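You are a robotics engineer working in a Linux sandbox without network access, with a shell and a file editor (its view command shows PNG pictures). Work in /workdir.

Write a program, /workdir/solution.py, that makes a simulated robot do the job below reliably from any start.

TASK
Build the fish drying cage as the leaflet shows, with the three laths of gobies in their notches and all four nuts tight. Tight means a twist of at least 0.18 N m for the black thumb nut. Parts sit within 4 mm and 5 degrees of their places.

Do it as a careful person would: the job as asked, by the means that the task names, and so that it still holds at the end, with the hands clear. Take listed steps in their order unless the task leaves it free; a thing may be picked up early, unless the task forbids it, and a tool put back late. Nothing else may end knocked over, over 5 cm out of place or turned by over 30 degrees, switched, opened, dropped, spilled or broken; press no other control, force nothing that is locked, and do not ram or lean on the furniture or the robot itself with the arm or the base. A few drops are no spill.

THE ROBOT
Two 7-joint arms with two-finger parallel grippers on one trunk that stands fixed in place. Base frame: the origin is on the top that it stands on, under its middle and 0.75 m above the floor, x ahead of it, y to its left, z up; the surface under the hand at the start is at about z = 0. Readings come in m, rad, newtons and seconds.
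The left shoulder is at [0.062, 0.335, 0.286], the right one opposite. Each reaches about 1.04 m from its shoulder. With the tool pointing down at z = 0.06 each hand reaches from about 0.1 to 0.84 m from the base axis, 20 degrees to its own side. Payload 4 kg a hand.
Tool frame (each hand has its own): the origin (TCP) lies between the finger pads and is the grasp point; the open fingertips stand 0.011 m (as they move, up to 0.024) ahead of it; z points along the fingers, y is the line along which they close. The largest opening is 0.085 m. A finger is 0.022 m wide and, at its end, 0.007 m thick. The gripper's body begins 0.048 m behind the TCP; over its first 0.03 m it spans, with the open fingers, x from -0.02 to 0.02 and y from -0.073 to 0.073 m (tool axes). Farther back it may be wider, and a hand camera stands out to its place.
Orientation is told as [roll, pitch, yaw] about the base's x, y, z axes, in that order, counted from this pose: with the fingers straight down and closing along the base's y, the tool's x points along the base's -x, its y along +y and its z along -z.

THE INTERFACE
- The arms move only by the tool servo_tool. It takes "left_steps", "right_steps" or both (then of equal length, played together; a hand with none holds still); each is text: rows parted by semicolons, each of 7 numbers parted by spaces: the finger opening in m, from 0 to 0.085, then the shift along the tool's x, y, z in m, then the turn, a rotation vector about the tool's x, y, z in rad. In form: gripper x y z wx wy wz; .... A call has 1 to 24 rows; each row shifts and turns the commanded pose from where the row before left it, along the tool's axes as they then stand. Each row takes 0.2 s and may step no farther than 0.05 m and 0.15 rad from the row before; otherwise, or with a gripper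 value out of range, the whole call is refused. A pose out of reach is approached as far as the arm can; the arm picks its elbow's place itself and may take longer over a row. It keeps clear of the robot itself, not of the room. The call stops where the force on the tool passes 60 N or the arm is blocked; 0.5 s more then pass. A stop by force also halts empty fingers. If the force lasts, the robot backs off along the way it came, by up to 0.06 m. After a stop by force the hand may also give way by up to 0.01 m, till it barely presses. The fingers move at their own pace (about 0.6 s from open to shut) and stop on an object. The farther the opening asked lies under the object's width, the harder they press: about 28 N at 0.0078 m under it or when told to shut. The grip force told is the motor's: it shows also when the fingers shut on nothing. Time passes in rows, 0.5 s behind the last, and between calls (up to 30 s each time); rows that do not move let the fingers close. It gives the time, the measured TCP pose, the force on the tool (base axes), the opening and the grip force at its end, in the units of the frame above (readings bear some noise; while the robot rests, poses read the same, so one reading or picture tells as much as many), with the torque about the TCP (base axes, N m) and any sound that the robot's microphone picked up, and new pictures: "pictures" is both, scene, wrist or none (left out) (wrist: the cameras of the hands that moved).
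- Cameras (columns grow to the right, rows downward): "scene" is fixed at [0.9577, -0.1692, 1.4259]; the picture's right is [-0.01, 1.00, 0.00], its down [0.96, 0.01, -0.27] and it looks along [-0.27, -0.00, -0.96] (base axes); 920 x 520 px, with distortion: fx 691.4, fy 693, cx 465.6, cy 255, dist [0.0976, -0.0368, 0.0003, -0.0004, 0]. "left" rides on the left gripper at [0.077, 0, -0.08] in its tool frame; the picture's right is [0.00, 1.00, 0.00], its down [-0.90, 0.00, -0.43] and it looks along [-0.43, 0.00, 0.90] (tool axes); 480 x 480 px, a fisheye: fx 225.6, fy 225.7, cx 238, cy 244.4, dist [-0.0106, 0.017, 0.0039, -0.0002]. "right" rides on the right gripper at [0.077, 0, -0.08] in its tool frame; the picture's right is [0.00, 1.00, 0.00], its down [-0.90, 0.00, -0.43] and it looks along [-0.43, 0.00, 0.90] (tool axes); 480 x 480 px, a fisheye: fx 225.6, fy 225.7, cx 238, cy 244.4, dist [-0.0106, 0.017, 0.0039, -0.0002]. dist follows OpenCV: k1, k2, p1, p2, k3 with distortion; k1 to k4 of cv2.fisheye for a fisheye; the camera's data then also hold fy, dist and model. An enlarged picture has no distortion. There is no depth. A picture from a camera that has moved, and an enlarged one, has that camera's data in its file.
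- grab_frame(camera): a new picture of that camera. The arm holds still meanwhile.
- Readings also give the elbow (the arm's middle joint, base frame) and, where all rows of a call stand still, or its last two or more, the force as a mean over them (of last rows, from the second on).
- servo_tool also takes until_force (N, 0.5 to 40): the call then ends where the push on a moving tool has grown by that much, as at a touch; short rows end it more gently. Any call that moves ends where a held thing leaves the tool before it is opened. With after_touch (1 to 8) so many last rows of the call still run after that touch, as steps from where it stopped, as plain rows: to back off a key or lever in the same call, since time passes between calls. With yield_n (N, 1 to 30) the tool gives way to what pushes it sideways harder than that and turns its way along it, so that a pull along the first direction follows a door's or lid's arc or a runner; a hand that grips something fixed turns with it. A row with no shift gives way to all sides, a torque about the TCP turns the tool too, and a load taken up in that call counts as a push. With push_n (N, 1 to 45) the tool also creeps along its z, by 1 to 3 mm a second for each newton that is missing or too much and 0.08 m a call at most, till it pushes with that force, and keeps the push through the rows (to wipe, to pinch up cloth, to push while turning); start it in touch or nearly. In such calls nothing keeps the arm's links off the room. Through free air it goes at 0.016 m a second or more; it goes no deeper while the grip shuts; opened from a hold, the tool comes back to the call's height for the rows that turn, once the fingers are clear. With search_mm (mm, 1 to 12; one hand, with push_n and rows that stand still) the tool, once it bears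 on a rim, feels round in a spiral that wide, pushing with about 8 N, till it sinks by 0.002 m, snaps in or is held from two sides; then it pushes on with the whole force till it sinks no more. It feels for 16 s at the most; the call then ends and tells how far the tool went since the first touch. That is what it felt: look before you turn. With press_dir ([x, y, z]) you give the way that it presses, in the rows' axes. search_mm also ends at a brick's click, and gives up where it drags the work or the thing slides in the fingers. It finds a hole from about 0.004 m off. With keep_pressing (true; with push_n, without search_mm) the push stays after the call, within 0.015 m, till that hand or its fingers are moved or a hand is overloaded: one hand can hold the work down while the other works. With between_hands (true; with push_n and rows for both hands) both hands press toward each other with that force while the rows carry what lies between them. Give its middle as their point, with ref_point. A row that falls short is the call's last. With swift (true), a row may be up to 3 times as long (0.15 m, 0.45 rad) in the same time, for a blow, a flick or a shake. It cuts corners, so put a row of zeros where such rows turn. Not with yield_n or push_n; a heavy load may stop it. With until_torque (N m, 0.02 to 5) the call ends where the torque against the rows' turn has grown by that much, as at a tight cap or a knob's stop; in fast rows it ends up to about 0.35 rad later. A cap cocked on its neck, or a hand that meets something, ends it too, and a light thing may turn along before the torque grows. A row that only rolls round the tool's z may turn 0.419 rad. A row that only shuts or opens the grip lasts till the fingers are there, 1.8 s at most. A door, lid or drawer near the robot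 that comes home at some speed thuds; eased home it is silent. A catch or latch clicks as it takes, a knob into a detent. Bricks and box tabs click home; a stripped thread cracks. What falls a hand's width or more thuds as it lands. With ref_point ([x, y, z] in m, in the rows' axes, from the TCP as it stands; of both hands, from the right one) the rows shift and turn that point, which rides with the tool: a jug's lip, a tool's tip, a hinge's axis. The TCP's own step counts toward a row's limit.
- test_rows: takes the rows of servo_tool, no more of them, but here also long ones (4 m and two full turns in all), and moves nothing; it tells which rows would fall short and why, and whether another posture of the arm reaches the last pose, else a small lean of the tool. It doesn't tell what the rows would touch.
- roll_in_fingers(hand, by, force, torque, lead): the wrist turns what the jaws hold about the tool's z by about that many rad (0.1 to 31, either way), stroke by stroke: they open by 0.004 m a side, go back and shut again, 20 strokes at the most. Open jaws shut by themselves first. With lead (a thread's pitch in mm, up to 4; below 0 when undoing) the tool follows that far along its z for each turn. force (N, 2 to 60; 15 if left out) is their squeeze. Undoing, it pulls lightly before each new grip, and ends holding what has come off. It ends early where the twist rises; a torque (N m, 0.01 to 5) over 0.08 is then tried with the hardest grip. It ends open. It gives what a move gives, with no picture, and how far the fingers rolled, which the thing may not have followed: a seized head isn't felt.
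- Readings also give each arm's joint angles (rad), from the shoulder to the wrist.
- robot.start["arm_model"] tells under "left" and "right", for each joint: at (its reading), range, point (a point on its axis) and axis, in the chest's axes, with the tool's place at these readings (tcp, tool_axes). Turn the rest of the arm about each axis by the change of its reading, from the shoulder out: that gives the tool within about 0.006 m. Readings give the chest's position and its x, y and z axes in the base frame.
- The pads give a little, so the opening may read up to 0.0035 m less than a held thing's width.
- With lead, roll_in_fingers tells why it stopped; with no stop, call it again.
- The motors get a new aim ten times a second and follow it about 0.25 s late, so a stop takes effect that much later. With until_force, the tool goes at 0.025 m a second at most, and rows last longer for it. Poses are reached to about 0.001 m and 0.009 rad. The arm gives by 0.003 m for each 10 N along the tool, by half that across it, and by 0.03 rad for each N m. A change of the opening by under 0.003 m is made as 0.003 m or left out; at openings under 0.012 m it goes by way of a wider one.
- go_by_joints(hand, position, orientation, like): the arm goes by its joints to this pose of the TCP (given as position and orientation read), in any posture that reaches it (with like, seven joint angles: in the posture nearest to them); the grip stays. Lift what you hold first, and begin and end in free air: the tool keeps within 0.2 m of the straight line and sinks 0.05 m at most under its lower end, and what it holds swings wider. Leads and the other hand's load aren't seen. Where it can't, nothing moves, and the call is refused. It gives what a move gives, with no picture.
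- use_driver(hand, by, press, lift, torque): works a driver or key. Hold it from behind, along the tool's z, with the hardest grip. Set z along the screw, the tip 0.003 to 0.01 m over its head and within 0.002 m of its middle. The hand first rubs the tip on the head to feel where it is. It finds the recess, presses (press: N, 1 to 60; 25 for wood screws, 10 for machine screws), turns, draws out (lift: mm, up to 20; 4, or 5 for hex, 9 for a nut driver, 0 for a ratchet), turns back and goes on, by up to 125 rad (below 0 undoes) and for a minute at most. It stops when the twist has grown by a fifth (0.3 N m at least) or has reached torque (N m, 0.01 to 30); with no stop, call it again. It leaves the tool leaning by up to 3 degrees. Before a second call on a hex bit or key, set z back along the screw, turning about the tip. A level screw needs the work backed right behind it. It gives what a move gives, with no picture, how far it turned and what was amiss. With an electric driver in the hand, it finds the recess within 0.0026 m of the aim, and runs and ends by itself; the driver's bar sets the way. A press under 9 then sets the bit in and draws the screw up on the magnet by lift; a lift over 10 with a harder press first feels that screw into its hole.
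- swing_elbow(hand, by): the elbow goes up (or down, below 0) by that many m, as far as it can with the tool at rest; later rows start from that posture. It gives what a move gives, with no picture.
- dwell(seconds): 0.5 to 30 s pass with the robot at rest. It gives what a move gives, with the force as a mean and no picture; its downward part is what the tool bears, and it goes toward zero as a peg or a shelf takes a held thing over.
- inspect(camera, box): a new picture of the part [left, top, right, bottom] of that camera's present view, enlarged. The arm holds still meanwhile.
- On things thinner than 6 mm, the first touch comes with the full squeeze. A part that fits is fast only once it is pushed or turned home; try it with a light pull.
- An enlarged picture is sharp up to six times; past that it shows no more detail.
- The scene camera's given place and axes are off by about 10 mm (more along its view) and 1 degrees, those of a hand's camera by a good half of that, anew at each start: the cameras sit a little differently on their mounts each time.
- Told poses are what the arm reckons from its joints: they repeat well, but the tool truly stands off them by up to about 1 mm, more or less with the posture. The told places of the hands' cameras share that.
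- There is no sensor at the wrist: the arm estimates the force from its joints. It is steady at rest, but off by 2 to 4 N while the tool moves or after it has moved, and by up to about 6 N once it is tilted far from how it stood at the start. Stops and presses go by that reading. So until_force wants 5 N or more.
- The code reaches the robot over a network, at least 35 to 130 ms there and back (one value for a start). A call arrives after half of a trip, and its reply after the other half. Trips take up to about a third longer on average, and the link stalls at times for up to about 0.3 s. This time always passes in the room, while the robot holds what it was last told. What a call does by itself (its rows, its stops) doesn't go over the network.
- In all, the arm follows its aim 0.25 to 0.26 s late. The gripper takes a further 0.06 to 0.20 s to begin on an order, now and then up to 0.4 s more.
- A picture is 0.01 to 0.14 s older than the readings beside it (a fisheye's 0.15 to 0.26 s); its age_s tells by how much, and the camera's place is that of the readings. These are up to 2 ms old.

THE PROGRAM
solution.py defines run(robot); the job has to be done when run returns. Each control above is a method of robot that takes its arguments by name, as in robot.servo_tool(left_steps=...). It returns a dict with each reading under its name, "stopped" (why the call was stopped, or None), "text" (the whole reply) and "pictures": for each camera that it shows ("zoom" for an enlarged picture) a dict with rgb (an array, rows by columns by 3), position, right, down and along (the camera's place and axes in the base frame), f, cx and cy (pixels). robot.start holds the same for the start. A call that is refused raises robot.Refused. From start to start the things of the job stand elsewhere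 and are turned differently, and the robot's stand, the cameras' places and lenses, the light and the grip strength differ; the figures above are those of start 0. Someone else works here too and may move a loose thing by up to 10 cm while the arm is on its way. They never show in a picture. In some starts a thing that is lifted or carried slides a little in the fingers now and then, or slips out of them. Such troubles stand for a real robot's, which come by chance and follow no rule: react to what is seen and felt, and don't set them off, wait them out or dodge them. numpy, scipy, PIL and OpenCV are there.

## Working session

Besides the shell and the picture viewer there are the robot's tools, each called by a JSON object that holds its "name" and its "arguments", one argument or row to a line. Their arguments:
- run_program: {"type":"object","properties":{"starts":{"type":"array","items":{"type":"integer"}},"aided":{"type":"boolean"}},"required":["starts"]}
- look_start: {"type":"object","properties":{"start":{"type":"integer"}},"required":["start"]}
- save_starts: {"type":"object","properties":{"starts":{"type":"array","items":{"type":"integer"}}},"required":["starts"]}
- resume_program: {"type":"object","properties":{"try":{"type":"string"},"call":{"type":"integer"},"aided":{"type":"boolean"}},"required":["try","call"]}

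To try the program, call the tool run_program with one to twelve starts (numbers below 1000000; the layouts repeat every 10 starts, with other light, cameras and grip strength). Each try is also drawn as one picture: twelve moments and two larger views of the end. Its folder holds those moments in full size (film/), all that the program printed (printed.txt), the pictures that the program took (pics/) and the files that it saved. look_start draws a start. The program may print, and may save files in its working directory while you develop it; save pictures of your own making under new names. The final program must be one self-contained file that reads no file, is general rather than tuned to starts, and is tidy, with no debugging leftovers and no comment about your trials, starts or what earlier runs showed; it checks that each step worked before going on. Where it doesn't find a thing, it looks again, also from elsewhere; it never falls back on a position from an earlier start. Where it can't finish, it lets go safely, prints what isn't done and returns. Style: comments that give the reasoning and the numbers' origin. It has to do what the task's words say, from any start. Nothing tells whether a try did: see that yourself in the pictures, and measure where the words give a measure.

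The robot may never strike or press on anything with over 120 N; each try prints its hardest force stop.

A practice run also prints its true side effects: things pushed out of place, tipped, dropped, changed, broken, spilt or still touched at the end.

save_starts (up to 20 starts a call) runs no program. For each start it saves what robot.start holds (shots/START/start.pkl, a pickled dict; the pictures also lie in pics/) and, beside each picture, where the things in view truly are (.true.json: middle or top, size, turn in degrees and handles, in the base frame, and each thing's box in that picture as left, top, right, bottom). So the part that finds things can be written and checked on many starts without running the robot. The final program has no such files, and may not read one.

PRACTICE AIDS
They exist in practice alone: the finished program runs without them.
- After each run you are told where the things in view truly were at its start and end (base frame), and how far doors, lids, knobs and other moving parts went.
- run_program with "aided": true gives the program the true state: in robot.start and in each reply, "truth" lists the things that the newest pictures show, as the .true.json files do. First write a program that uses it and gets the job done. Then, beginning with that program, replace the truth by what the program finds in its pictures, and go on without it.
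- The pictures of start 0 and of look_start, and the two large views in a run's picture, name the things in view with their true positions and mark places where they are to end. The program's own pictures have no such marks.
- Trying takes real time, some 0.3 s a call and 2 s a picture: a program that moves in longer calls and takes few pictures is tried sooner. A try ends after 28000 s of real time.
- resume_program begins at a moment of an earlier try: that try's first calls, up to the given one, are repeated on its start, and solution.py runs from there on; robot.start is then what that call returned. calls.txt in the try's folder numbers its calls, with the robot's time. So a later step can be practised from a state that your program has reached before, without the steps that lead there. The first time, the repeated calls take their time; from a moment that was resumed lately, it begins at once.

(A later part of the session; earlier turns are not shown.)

```bash
cd /workdir && sed -n 1,520p solution.py
```

```text
"""Builds the fish drying cage with two arms, guided by the hand cameras."""
import functools
import heapq
import itertools

import cv2
import numpy as np
from scipy.ndimage import gaussian_filter1d, maximum_filter, maximum_filter1d
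from scipy.optimize import linear_sum_assignment
from scipy.spatial.transform import Rotation

MM = 1e-3
PI = np.pi


# ---------------------------------------------------------------- rigid motions (4 x 4 matrices)

def frame(position=(0, 0, 0), axes=None):
    T = np.eye(4)
    T[:3, 3] = position
    if axes is not None:
        T[:3, :3] = axes
    return T


def shift(x=0.0, y=0.0, z=0.0):
    return frame((x, y, z))


def turn(x=0.0, y=0.0, z=0.0):
    return frame(axes=Rotation.from_rotvec([x, y, z]).as_matrix())


def twist(v):
    """A shift (first three numbers) and a rotation vector (last three) as one motion."""
    return shift(*v[:3]) @ turn(*v[3:])


def motions(shifts, turns):
    """Many motions at once, from their shifts and rotation vectors."""
    T = np.tile(np.eye(4), (len(turns), 1, 1))
    T[:, :3, :3], T[:, :3, 3] = Rotation.from_rotvec(turns).as_matrix(), shifts
    return T


def untwist(T):
    return np.r_[T[:3, 3], Rotation.from_matrix(T[:3, :3]).as_rotvec()]


def inverse(T):
    return frame(-T[:3, :3].T @ T[:3, 3], T[:3, :3].T)


def apply(T, points):
    return np.asarray(points) @ T[:3, :3].T + T[:3, 3]


def unit(v):
    return v / (np.linalg.norm(v, axis=-1, keepdims=True) + 1e-12)


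def wrap(angle):
    return (angle + PI) % (2 * PI) - PI


def heading(T):
    """The direction of a frame's x axis seen from above."""
    return np.arctan2(T[1, 0], T[0, 0])


def upright(T):
    """The frame at the same place and with the same heading whose z points straight up."""
    return shift(*T[:3, 3]) @ turn(z=heading(T))


DOWN = turn(y=PI)  # the tool's axes at orientation [0, 0, 0]: fingers straight down


def looking_down(x, y, z, yaw):
    return shift(x, y, z) @ turn(z=yaw) @ DOWN


def raised(T, height):
    return shift(z=height) @ T


def straightened(tool):
    """The pose with the fingers turned straight down by the shortest way."""
    lean = unit(np.cross(tool[:3, 2], (0, 0, -1))) * np.arccos(np.clip(-tool[2, 2], -1, 1))
    return frame(tool[:3, 3], turn(*lean)[:3, :3] @ tool[:3, :3])


# ---------------------------------------------------------------- the kit's parts
# Sizes are in mm, measured by triangulation in enlarged pictures of the parts. A part's origin is the
# middle of the face that it rests on, its x runs along its length and its z points up.

class Shape:
    """Edges that a picture can show (sampled every mm), and boxes that hide or block what is behind them."""

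    def __init__(self):
        self.boxes, self.rows = [], []

    def edge(self, points, tangent, face_a, face_b, radius):
        """An edge between two faces (given by their outward normals), rounded with a radius."""
        count = len(points)
        columns = [np.broadcast_to(v, (count, 3)) for v in (points, tangent, face_a, face_b)]
        self.rows.append(np.c_[(*columns, np.full(count, radius), np.full(count, len(self.rows)), np.arange(count))])

    def line(self, start, end, face_a, face_b, radius):
        length = np.linalg.norm(end - start)
        along = np.arange(0.8 + radius, length - 0.8 - radius, 1.0)[:, None]
        self.edge(start + along * (end - start) / length, (end - start) / length, face_a, face_b, radius)

    def ring(self, centre, diameter, hole=False, radius=0.0, up=1):
        angle = np.linspace(0, 2 * PI, max(20, int(PI * diameter)), endpoint=False)
        out = np.c_[np.cos(angle), np.sin(angle), 0 * angle]
        self.edge(centre + out * diameter / 2, np.cross([0, 0, 1], out), [0, 0, up], -out if hole else out, radius)

    def rod(self, x, y, low, high, diameter):
        """A round bar has no faces: it is an edge rounded with its own radius, once for each flank."""
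        for way in (1, -1):
            self.edge([(x, y, z) for z in np.arange(low, high)], [0, 0, way], [0, 0, 0], [0, 0, 0], diameter / 2)

    def prism(self, outline, low, high, radius=0.4, axes=(0, 1, 2), hole=False, foot=True):
        """An outline (anticlockwise, in the first two of the axes) drawn out along the third axis."""
        def point(a, b, c):
            return np.array([a, b, c], float)[np.argsort(axes)]

        corners = np.array(outline, float)
        sides = unit(np.roll(corners, -1, 0) - corners)
        sign = -1 if hole else 1
        normals = [point(sign * s[1], -sign * s[0], 0) for s in sides]
        for i, (a, b) in enumerate(zip(corners, np.roll(corners, -1, 0))):
            self.line(point(*a, high), point(*b, high), point(0, 0, 1), normals[i], radius)
            if foot:
                self.line(point(*a, low), point(*b, low), point(0, 0, -1), normals[i], radius)
            if sign * (sides[i - 1, 0] * sides[i, 1] - sides[i - 1, 1] * sides[i, 0]) > 0:
                self.line(point(*a, low), point(*a, high), normals[i - 1], normals[i], radius)

    def box(self, a, b):
        self.boxes.append([np.minimum(a, b), np.maximum(a, b)])

    def block(self, length, width, low, high, radius=0.4, foot=True):
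        x, y = length / 2, width / 2
        self.box((-x, -y, low), (x, y, high))
        self.prism([(-x, -y), (x, -y), (x, y), (-x, y)], low, high, radius, foot=foot)

    def finish(self):
        table = np.vstack(self.rows) if self.rows else np.zeros((0, 15))
        self.points, self.radius = table[:, 0:3] * MM, table[:, 12] * MM
        self.tangent, self.face_a, self.face_b = table[:, 3:6], table[:, 6:9], table[:, 9:12]
        self.edge_id, self.rank = table[:, 13].astype(int), table[:, 14].astype(int)
        self.boxes = np.array(self.boxes, float) * MM
        low, high = self.boxes[:, 0].min(0), self.boxes[:, 1].max(0)
        self.corners = np.array(list(itertools.product(*zip(low, high))))
        self.middle, self.reach = (low + high) / 2, np.linalg.norm(high - low) / 2
        return self


CORNERS = [(100, 65), (-100, 65), (-100, -65), (100, -65)]  # the rods, from the base's middle
BOARD, ROD_TIP = 20, 158  # the base's thickness, and how far the rods stand above it
TRAY = 144, 88, 10  # the drip tray in the middle of the base: length, width and the height of its rim
POST_HEIGHT, PANEL_HEIGHT, ROOF_THICKNESS, NUT_HEIGHT = 135, 133, 8, 16
NOTCHES, NOTCH_WIDTH, NOTCH_DEPTH = (55, 0, -55), 10.6, 9
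FISH = (-44.5, -16.2, 16.2, 44.5)  # where they hang along a lath
RACK_HEIGHT = 107  # the laths' rack above the mat


def base_shape():
    """Its origin is the middle of the board's top, which the cage stands on."""
    s = Shape()
    s.block(244, 174, -BOARD, 0, radius=1.5)
    x, y = TRAY[0] / 2, TRAY[1] / 2
    for way in (1, -1):
        s.box((-x, way * (y - 4), 0), (x, way * y, TRAY[2]))
        s.box((way * (x - 4), -y, 0), (way * x, y, TRAY[2]))
    for x, y in CORNERS:
        # Near the board the steel mirrors the wood and shows no edge.
        s.rod(x, y, 25, ROD_TIP - 3, 6)
        s.ring((x, y, ROD_TIP), 6, radius=0.7)
        s.box((x - 2.2, y - 2.2, 0), (x + 2.2, y + 2.2, ROD_TIP))
    return s.finish()


def post_shape():
    """24 mm square with a 7.4 mm bore; the grooves, 7.4 mm wide and 6 mm deep, face +x and +y."""
    s = Shape()
    a, g, d, h = 12, 3.7, 6, POST_HEIGHT
    s.prism([(-a, -a), (a, -a), (a, -g), (d, -g), (d, g), (a, g), (a, a), (g, a), (g, d), (-g, d), (-g, a), (-a, a)], 0, h)
    s.ring((0, 0, h), 7.4, hole=True)
    s.ring((0, 0, 0), 7.4, hole=True, up=-1)
    for low, high in (((-a, -a), (d, d)), ((d, -a), (a, -g)), ((-a, d), (-g, a)), ((g, g), (a, a))):
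        s.box((*low, 0), (*high, h))
    return s.finish()


def panel_shape(length, notches):
    """A frame of 16 mm bars, 6 mm thick; a long panel's top bar is higher by the depth of its notches."""
    s = Shape()
    a, h, bar, t = length / 2, PANEL_HEIGHT, 16, 3
    floor = h - NOTCH_DEPTH if notches else h
    steps = [a] + [x + way * NOTCH_WIDTH / 2 for x in notches for way in (1, -1)] + [-a]
    top = [(a, h)]
    for right, left in zip(steps[1:-1:2], steps[2:-1:2]):
        top += [(right, h), (right, floor), (left, floor), (left, h)]
    s.prism([(-a, 0), (a, 0), *top, (-a, h)], -t, t, axes=(0, 2, 1))
    s.prism([(bar - a, bar), (a - bar, bar), (a - bar, floor - bar), (bar - a, floor - bar)], -t, t, axes=(0, 2, 1), hole=True)
    for right, left in zip(steps[::2], steps[1::2]):
        s.box((left, -t, floor - bar), (right, t, h))
    for left, low, right, high in ((-a, floor - bar, a, floor), (-a, 0, a, bar), (-a, 0, bar - a, floor), (a - bar, 0, a, floor)):
        s.box((left, -t, low), (right, t, high))
    s.box((-a, -0.5, 0), (a, 0.5, floor))  # the gauze: edges behind it are not trusted
    return s.finish()


def lath_shape(with_fish=False):
    """An 8 mm square bar; a shorter one under it fits between the long panels and carries four fish."""
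    s = Shape()
    s.prism([(-60, -7), (60, -7), (60, 0), (73.8, 0), (73.8, 8), (-73.8, 8), (-73.8, 0), (-60, 0)], -4, 4, axes=(0, 2, 1))
    s.box((-74, -4, 0), (74, 4, 8))
    s.box((-60, -4, -7), (60, 4, 0))
    for x in FISH:
        for half, depth, low, high in ((5, 9, -38, -14), (3, 11, -70, -38), (1, 7, -97, -70)):  # head, fins and tail
            depth = 1 if with_fish else depth
            s.box((x - half, -depth, low), (x + half, depth, high))
        for way in (1, -1) if with_fish else ():
            flank = np.array([(x + way * half, 0, z) for half, z in ((4.9, -13), (6.2, -24), (5.6, -38), (1.8, -81))])
            for start, end in zip(flank, flank[1:]):
                s.line(start, end, (0, 1, 0), (0, -1, 0), 0)
    return s.finish()


def roof_shape():
    s = Shape()
    s.block(244, 174, 0, ROOF_THICKNESS, radius=0.1)
    s.block(69, 15.6, ROOF_THICKNESS, 33, radius=2.5, foot=False)
    for x, y in CORNERS:
        s.ring((x, y, ROOF_THICKNESS), 9, hole=True)
    return s.finish()


def nut_shape():
    """A knurled head, 28 mm over its ribs, on a hub that goes down."""
    s = Shape()
    s.ring((0, 0, NUT_HEIGHT), 27.6, radius=1.2)
    s.ring((0, 0, 4.5), 27.6, radius=0.6, up=-1)
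    s.ring((0, 0, 0), 16.8, radius=0.3, up=-1)
    for z, up in ((NUT_HEIGHT, 1), (0, -1)):
        s.ring((0, 0, z), 6.6, hole=True, up=up)
    for x, y in ((13, 4.5), (11.4, 7.6), (9.7, 9.7), (7.6, 11.4), (4.5, 13)):
        s.box((-x, -y, 4.5), (x, y, NUT_HEIGHT))
        s.box((-0.6 * x, -0.6 * y, 0), (0.6 * x, 0.6 * y, 5.5))
    return s.finish()


def holder_shape(kind):
    """What a waiting part rests on, roughly and in that part's frame: a peg, a stand or the laths' rack."""
    s = Shape()
    if kind == "post":
        s.box((-3.5, -3.5, 0), (3.5, 3.5, 22))
    elif kind == "lath":
        for x, y in itertools.product((-66, 66), (-58, 58)):
            s.box((x - 5, 0, -8), (x + 5, 1.1 * y, 0))
            s.box((x - 5, y - 5, -RACK_HEIGHT), (x + 5, y + 5, 0))
    else:
        for x, y in itertools.product((-35, 35), (-9.5, 9.5)):
            s.box((x - 7, y - 5, 0), (x + 7, y + 5, 30))
    return s.finish()


def fingertip(opening):
    """How far the tips stand ahead of the TCP: they swing on 57 mm links, from 11 mm (open) to 24 mm."""
    return min(24 * MM, np.sqrt(0.057 ** 2 - (opening / 2 - 4.8 * MM) ** 2) - 31.8 * MM)


@functools.cache
def gripper_shape(opening, with_camera=False):
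    """The hand in its tool frame. Only the wide-open pads get edges: there they always stand alike."""
    s = Shape()
    d, tip = opening / 2 / MM, fingertip(opening) / MM
    for way in (1, -1):
        s.box((-11.5, way * (d - 0.3), tip - 38), (11.5, way * (d + 7.5), tip + 0.5))
        s.box((-8, way * (d + 7), tip - 38), (8, way * (d + 12), tip - 5))
        s.box((-20, way * max(d - 7, 1), tip - 60), (20, way * (d + 33), tip - 36))
        s.box((-20, way * max(d / 2 - 6, 1), -85), (20, way * (d / 2 + 50), tip - 50))
        if d > 42:
            # The pad's face is 22 by 37.3 mm with 5 mm corners; a pale strip runs 1.4 to 6.5 mm behind it.
            x, y, z = np.eye(3)
            s.line(-11 * x + way * d * y - 26 * z, -11 * x + way * d * y + 6 * z, -x, -way * y, 0)
            s.line(-6 * x + way * d * y + 11 * z, 6 * x + way * d * y + 11 * z, z, -way * y, 0)
            s.line(11 * x + way * (d + 1.4) * y - 26 * z, 11 * x + way * (d + 1.4) * y + 5 * z, x, x, 0)
            s.line(11 * x + way * (d + 6.5) * y - 26 * z, 11 * x + way * (d + 6.5) * y + 5 * z, x, x, 0)
            s.line(11 * x + way * (d + 1.4) * y - 26.3 * z, 11 * x + way * (d + 6.5) * y - 26.3 * z, x, x, 0)
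    s.box((-22, -40, -80), (22, 40, -47))
    # The gripper's body and the wrist are round; their radii are read off the other hand's pictures.
    for radius, front, back in ((40, -80, -150), (48, -150, -230), (60, -230, -320)):
        for x, y in ((1, 0.5), (0.87, 0.87), (0.5, 1)):
            s.box((-x * radius, -y * radius, back), (x * radius, y * radius, front))
    if with_camera:
        s.box((20, -25, -110), (100, 25, -60))
    return s.finish()


SHAPES = {"base": base_shape(), "post": post_shape(), "short panel": panel_shape(116, ()),
          "long panel": panel_shape(186, NOTCHES), "lath": lath_shape(), "roof": roof_shape(),
          "nut": nut_shape()}
# The fish's flanks are good to a millimetre only, but they tell how a fallen lath has rolled about its bar.
FALLEN = dict(SHAPES, lath=lath_shape(with_fish=True))


def about_middle(kind, *rotation):
    return shift(*SHAPES[kind].middle) @ turn(*rotation) @ shift(*-SHAPES[kind].middle)


# The half turns that stand a part on its head and leave it the same.
FLIPS = {"post": about_middle("post", PI / np.sqrt(2), PI / np.sqrt(2)), "short panel": about_middle("short panel", PI)}


class Body:
    """A thing with a pose in its parent's frame: a hand or the base, or (None) the robot's base frame."""

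    def __init__(self, kind, pose, parent=None, shape=None):
        self.kind, self.pose, self.parent = kind, pose, parent
        self.shape = shape or SHAPES.get(kind)

    def chain(self, view=None):
        """The frames from the robot's base to this one; with a view, the hands as they stood for it."""
        link = view.hands.get(self, self) if view else self
        return (self.parent.chain(view) if self.parent else []) + [link]

    def place(self, view=None):
        T = np.eye(4)
        for link in self.chain(view):
            T = T @ link.pose
        return T

    def attach(self, parent):
        T = self.place()
        self.parent, self.pose = parent, inverse(parent.place()) @ T if parent else T


class Part(Body):
    """A part of the kit. While it is lost, its pose only tells where to begin to look for it."""

    lost = strayed = False
    first_place = None

    def lose(self):
        self.attach(None)
        self.lost = self.strayed = True


# ---------------------------------------------------------------- pictures, and fitting shapes to them

# A hand camera's place in its tool frame (task sheet; 0.445 rad is its tilt toward the fingers).
MOUNT = shift(0.077, 0, -0.0797) @ turn(y=-0.4448) @ turn(z=PI / 2)


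def camera_frame(picture):
    axes = np.array([picture["right"], picture["down"], picture["along"]], float).T
    return frame(picture["position"], Rotation.from_matrix(axes).as_matrix())


class View:
    """One picture, the camera that took it and where the hands stood at the time."""

    def __init__(self, picture, camera, hands):
        self.rgb = np.asarray(picture["rgb"])[..., :3].astype(np.float32)
        self.camera, self.hands, self.stance = camera, hands, hands.get(camera.parent)
        self.focal = np.array([picture["f"], picture.get("fy", picture["f"])])
        self.centre = np.array([picture["cx"], picture["cy"]])
        self.fisheye = picture["dist"] if picture.get("model") == "fisheye" else None

    def eye(self):
        return self.camera.place(self)

    def project(self, points):
        """Pixels of points given in the base frame."""
        x, y, z = apply(inverse(self.eye()), np.atleast_2d(points)).T
        if self.fisheye is None:
            scale = 1 / np.maximum(z, 1e-6)
        else:
            r = np.hypot(x, y) + 1e-12
            angle = np.arctan2(r, z)
            scale = angle * np.polyval([*self.fisheye[::-1], 1], angle ** 2) / r
        return self.centre + self.focal * np.c_[x, y] * scale[:, None]

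    def inside(self, pixels, margin=5):
        height, width = self.rgb.shape[:2]
        ok = ((pixels > margin) & (pixels < (width - 1 - margin, height - 1 - margin))).all(1)
        if self.fisheye is not None:  # the lens lights a circle a little wider than the picture
            ok &= np.linalg.norm(pixels - self.centre, axis=1) < 0.51 * width - margin
        return ok

    def colours(self, pixels):
        pixels = pixels.astype(np.float32)
        return cv2.remap(self.rgb, pixels[..., 0], pixels[..., 1], cv2.INTER_LINEAR, borderMode=cv2.BORDER_REPLICATE)

    def hidden(self, points, bodies):
        """Which points have a box of one of the bodies between them and the camera."""
        eye = self.eye()[:3, 3]
        covered = np.zeros(len(points), bool)
        length = np.linalg.norm(points - eye, axis=1)
        for body in bodies:
            shape, to_body = body.chain(self)[-1].shape, inverse(body.place(self))
            start, lens = apply(to_body, points), apply(to_body, eye)
            ray = unit(lens - start) + 1e-9
            near = np.flatnonzero(~covered & (np.linalg.norm(np.cross(shape.middle - start, ray), axis=1) < shape.reach))
            # The boxes are shrunk by 0.4 mm, so that a body does not hide its own edges.
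            a = (shape.boxes[:, 0] + 0.4 * MM - start[near, None]) / ray[near, None]
            b = (shape.boxes[:, 1] - 0.4 * MM - start[near, None]) / ray[near, None]
            enter, leave = np.minimum(a, b).max(2), np.maximum(a, b).min(2)
            covered[near] = ((enter < leave) & (leave > 0.8 * MM) & (enter < length[near, None])).any(1)
        return covered


class Contour:
    """The visible edge points of one body in one view, and the picture's edge strength across each."""

    STEP = 0.5  # pixels between the readings across an edge

    def __init__(self, view, body, blockers):
        self.view, self.body = view, body
        shape, T, eye = body.chain(view)[-1].shape, body.place(view), view.eye()[:3, 3]
        core = shape.points - shape.radius[:, None] * (shape.face_a + shape.face_b)
        sight = unit(apply(inverse(T), eye) - core)
        facing = np.c_[(shape.face_a * sight).sum(1), (shape.face_b * sight).sum(1)]
        # A rounded edge shows where the line of sight grazes it or, with both faces in view, in its middle.
        middle, grazed = unit(shape.face_a + shape.face_b), unit(np.cross(shape.tangent, sight))
        grazed[(grazed * middle).sum(1) < 0] *= -1
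        crease = facing.min(1) > 0
        points = apply(T, core + shape.radius[:, None] * np.where(crease[:, None], middle, grazed))
        pixels = view.project(points)
        along = (view.project(points + 0.1 * MM * shape.tangent @ T[:3, :3].T) - pixels) * 10
        stride = np.ceil(3 / (np.linalg.norm(along, axis=1) + 0.01))  # one point in 3 pixels is enough
        keep = np.flatnonzero(((facing.max(1) > 0.05) | ~middle.any(1)) & view.inside(pixels) & (shape.rank % stride == 0))
        keep = keep[~view.hidden(points[keep], blockers)]
        self.points, self.pixels, self.crease = points[keep], pixels[keep], crease[keep]
        self.along = unit(along[keep])
        self.across = np.c_[self.along[:, 1], -self.along[:, 0]]
        # How many pixels an edge moves across itself for each metre that it moves along x, y and z.
        self.gain = np.array([((view.project(self.points + 0.1 * MM * axis) - self.pixels) * self.across).sum(1)
                              for axis in np.eye(3)]).T / (0.1 * MM)
        self.scale = np.linalg.norm(self.gain, axis=1)
        # The points of one edge share their error (shading, blur), so an edge counts as 8 points at most;
        # a crease between two faces of one colour is less sure than an outline.
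        crowd = np.bincount(shape.edge_id[keep], minlength=1)[shape.edge_id[keep]]
        self.weight = np.minimum(1, 8 / np.maximum(crowd, 1)) * np.where(self.crease, 0.3, 1.0)

    def __len__(self):
        return len(self.points)

    def strength(self, span):
        """Offsets across the edges (pixels), and the colour gradient there (grey levels a pixel)."""
        offsets = np.arange(-np.ceil(span) - 3, np.ceil(span) + 3.1, self.STEP)
        track = self.pixels[:, None] + offsets[:, None] * self.across[:, None]
        colours = sum(self.view.colours(track + k * self.along[:, None]) for k in (-2, -1, 0, 1, 2)) / 5
        gradient = gaussian_filter1d(colours, 0.9 / self.STEP, axis=1, order=1, mode="nearest") / self.STEP
        return offsets, np.linalg.norm(gradient, axis=2)

    def nearest_edges(self, doubt):
        """For each point the likeliest edge within about doubt (m): its offset in pixels and its strength."""
        spread = np.clip(doubt * self.scale, 0.9, 25)
        offsets, g = self.strength(2.5 * spread.max())
        before, here, after = g[:, 2:-4], g[:, 3:-3], g[:, 4:-2]
        odds = (here >= before) * (here > after) * np.sqrt(here) * np.exp(-0.5 * (offsets[3:-3] / spread[:, None]) ** 2)
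        i, j = np.arange(len(g)), odds.argmax(1)
        bend = np.minimum(before[i, j] - 2 * here[i, j] + after[i, j], -1e-6)
        offset = offsets[3:-3][j] + self.STEP * 0.5 * (before[i, j] - after[i, j]) / bend
        return offset, here[i, j] * (odds[i, j] > 0.05)

    def sensitivity(self, link):
        """Pixels across each edge for a small shift and turn of one frame, along and about its own axes."""
        for owner, sign in ((self.body, 1), (self.view.camera, -1)):
            T = np.eye(4)
            for part in owner.chain(self.view):
                T = T @ part.pose
                if part is link:
                    yield sign * np.c_[self.gain @ T[:3, :3], np.cross(self.points - T[:3, 3], self.gain) @ T[:3, :3]]

    def jacobian(self, links):
        return np.hstack([sum(self.sensitivity(link), np.zeros((len(self), 6))) for link in links])


FAINT = 2.5  # grey levels a pixel; grain and soft shadows stay below this


def contours(views, bodies, blockers):
    found = (Contour(view, body, blockers) for view in views for body in bodies)
    return [c for c in found if len(c) > 3]


def fit(views, bodies, freedom, blockers, doubts=(1.0, 0.5, 0.3)):
    """Moves frames until the bodies' edges lie on the pictures' edges.

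    freedom gives for each frame how far it may be off (mm and mrad, along and about its own axes); doubts
    (mm) is how far from their expected place edges are sought, round by round.
    """
    links = list(freedom)
    first = [link.pose for link in links]
    stiffness = 1 / (np.concatenate([freedom[link] for link in links]) * MM + 1e-7) ** 2
    for doubt in doubts:
        rows = []
        for c in contours(views, bodies, blockers):
            offset, strength = c.nearest_edges(doubt * MM)
            # An edge is good to half a pixel and a shape to 0.15 mm.
            error = np.hypot(0.5, max(0.15, 0.3 * doubt) * MM * c.scale)
            weight = c.weight * np.clip(strength / FAINT - 1, 0, 1)
            rows.append(np.c_[c.jacobian(links) / error[:, None], offset / error, weight])
        if not rows:
            return
        table = np.vstack(rows)
        J, offset, weight = table[:, :-2], table[:, -2], table[:, -1]
        moved = np.concatenate([untwist(inverse(a) @ link.pose) for a, link in zip(first, links)])
        step = np.zeros(len(moved))
        for tolerance in (3, 2, 1.5, 1, 1, 1):  # reweighting lets wrong matches drop out
            w = weight / (1 + ((offset - J @ step) / tolerance) ** 2)
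            step = np.linalg.solve(J.T @ (w[:, None] * J) + np.diag(stiffness), J.T @ (w * offset) - stiffness * moved)
        for link, part in zip(links, step.reshape(-1, 6)):
            link.pose = link.pose @ twist(part)
```

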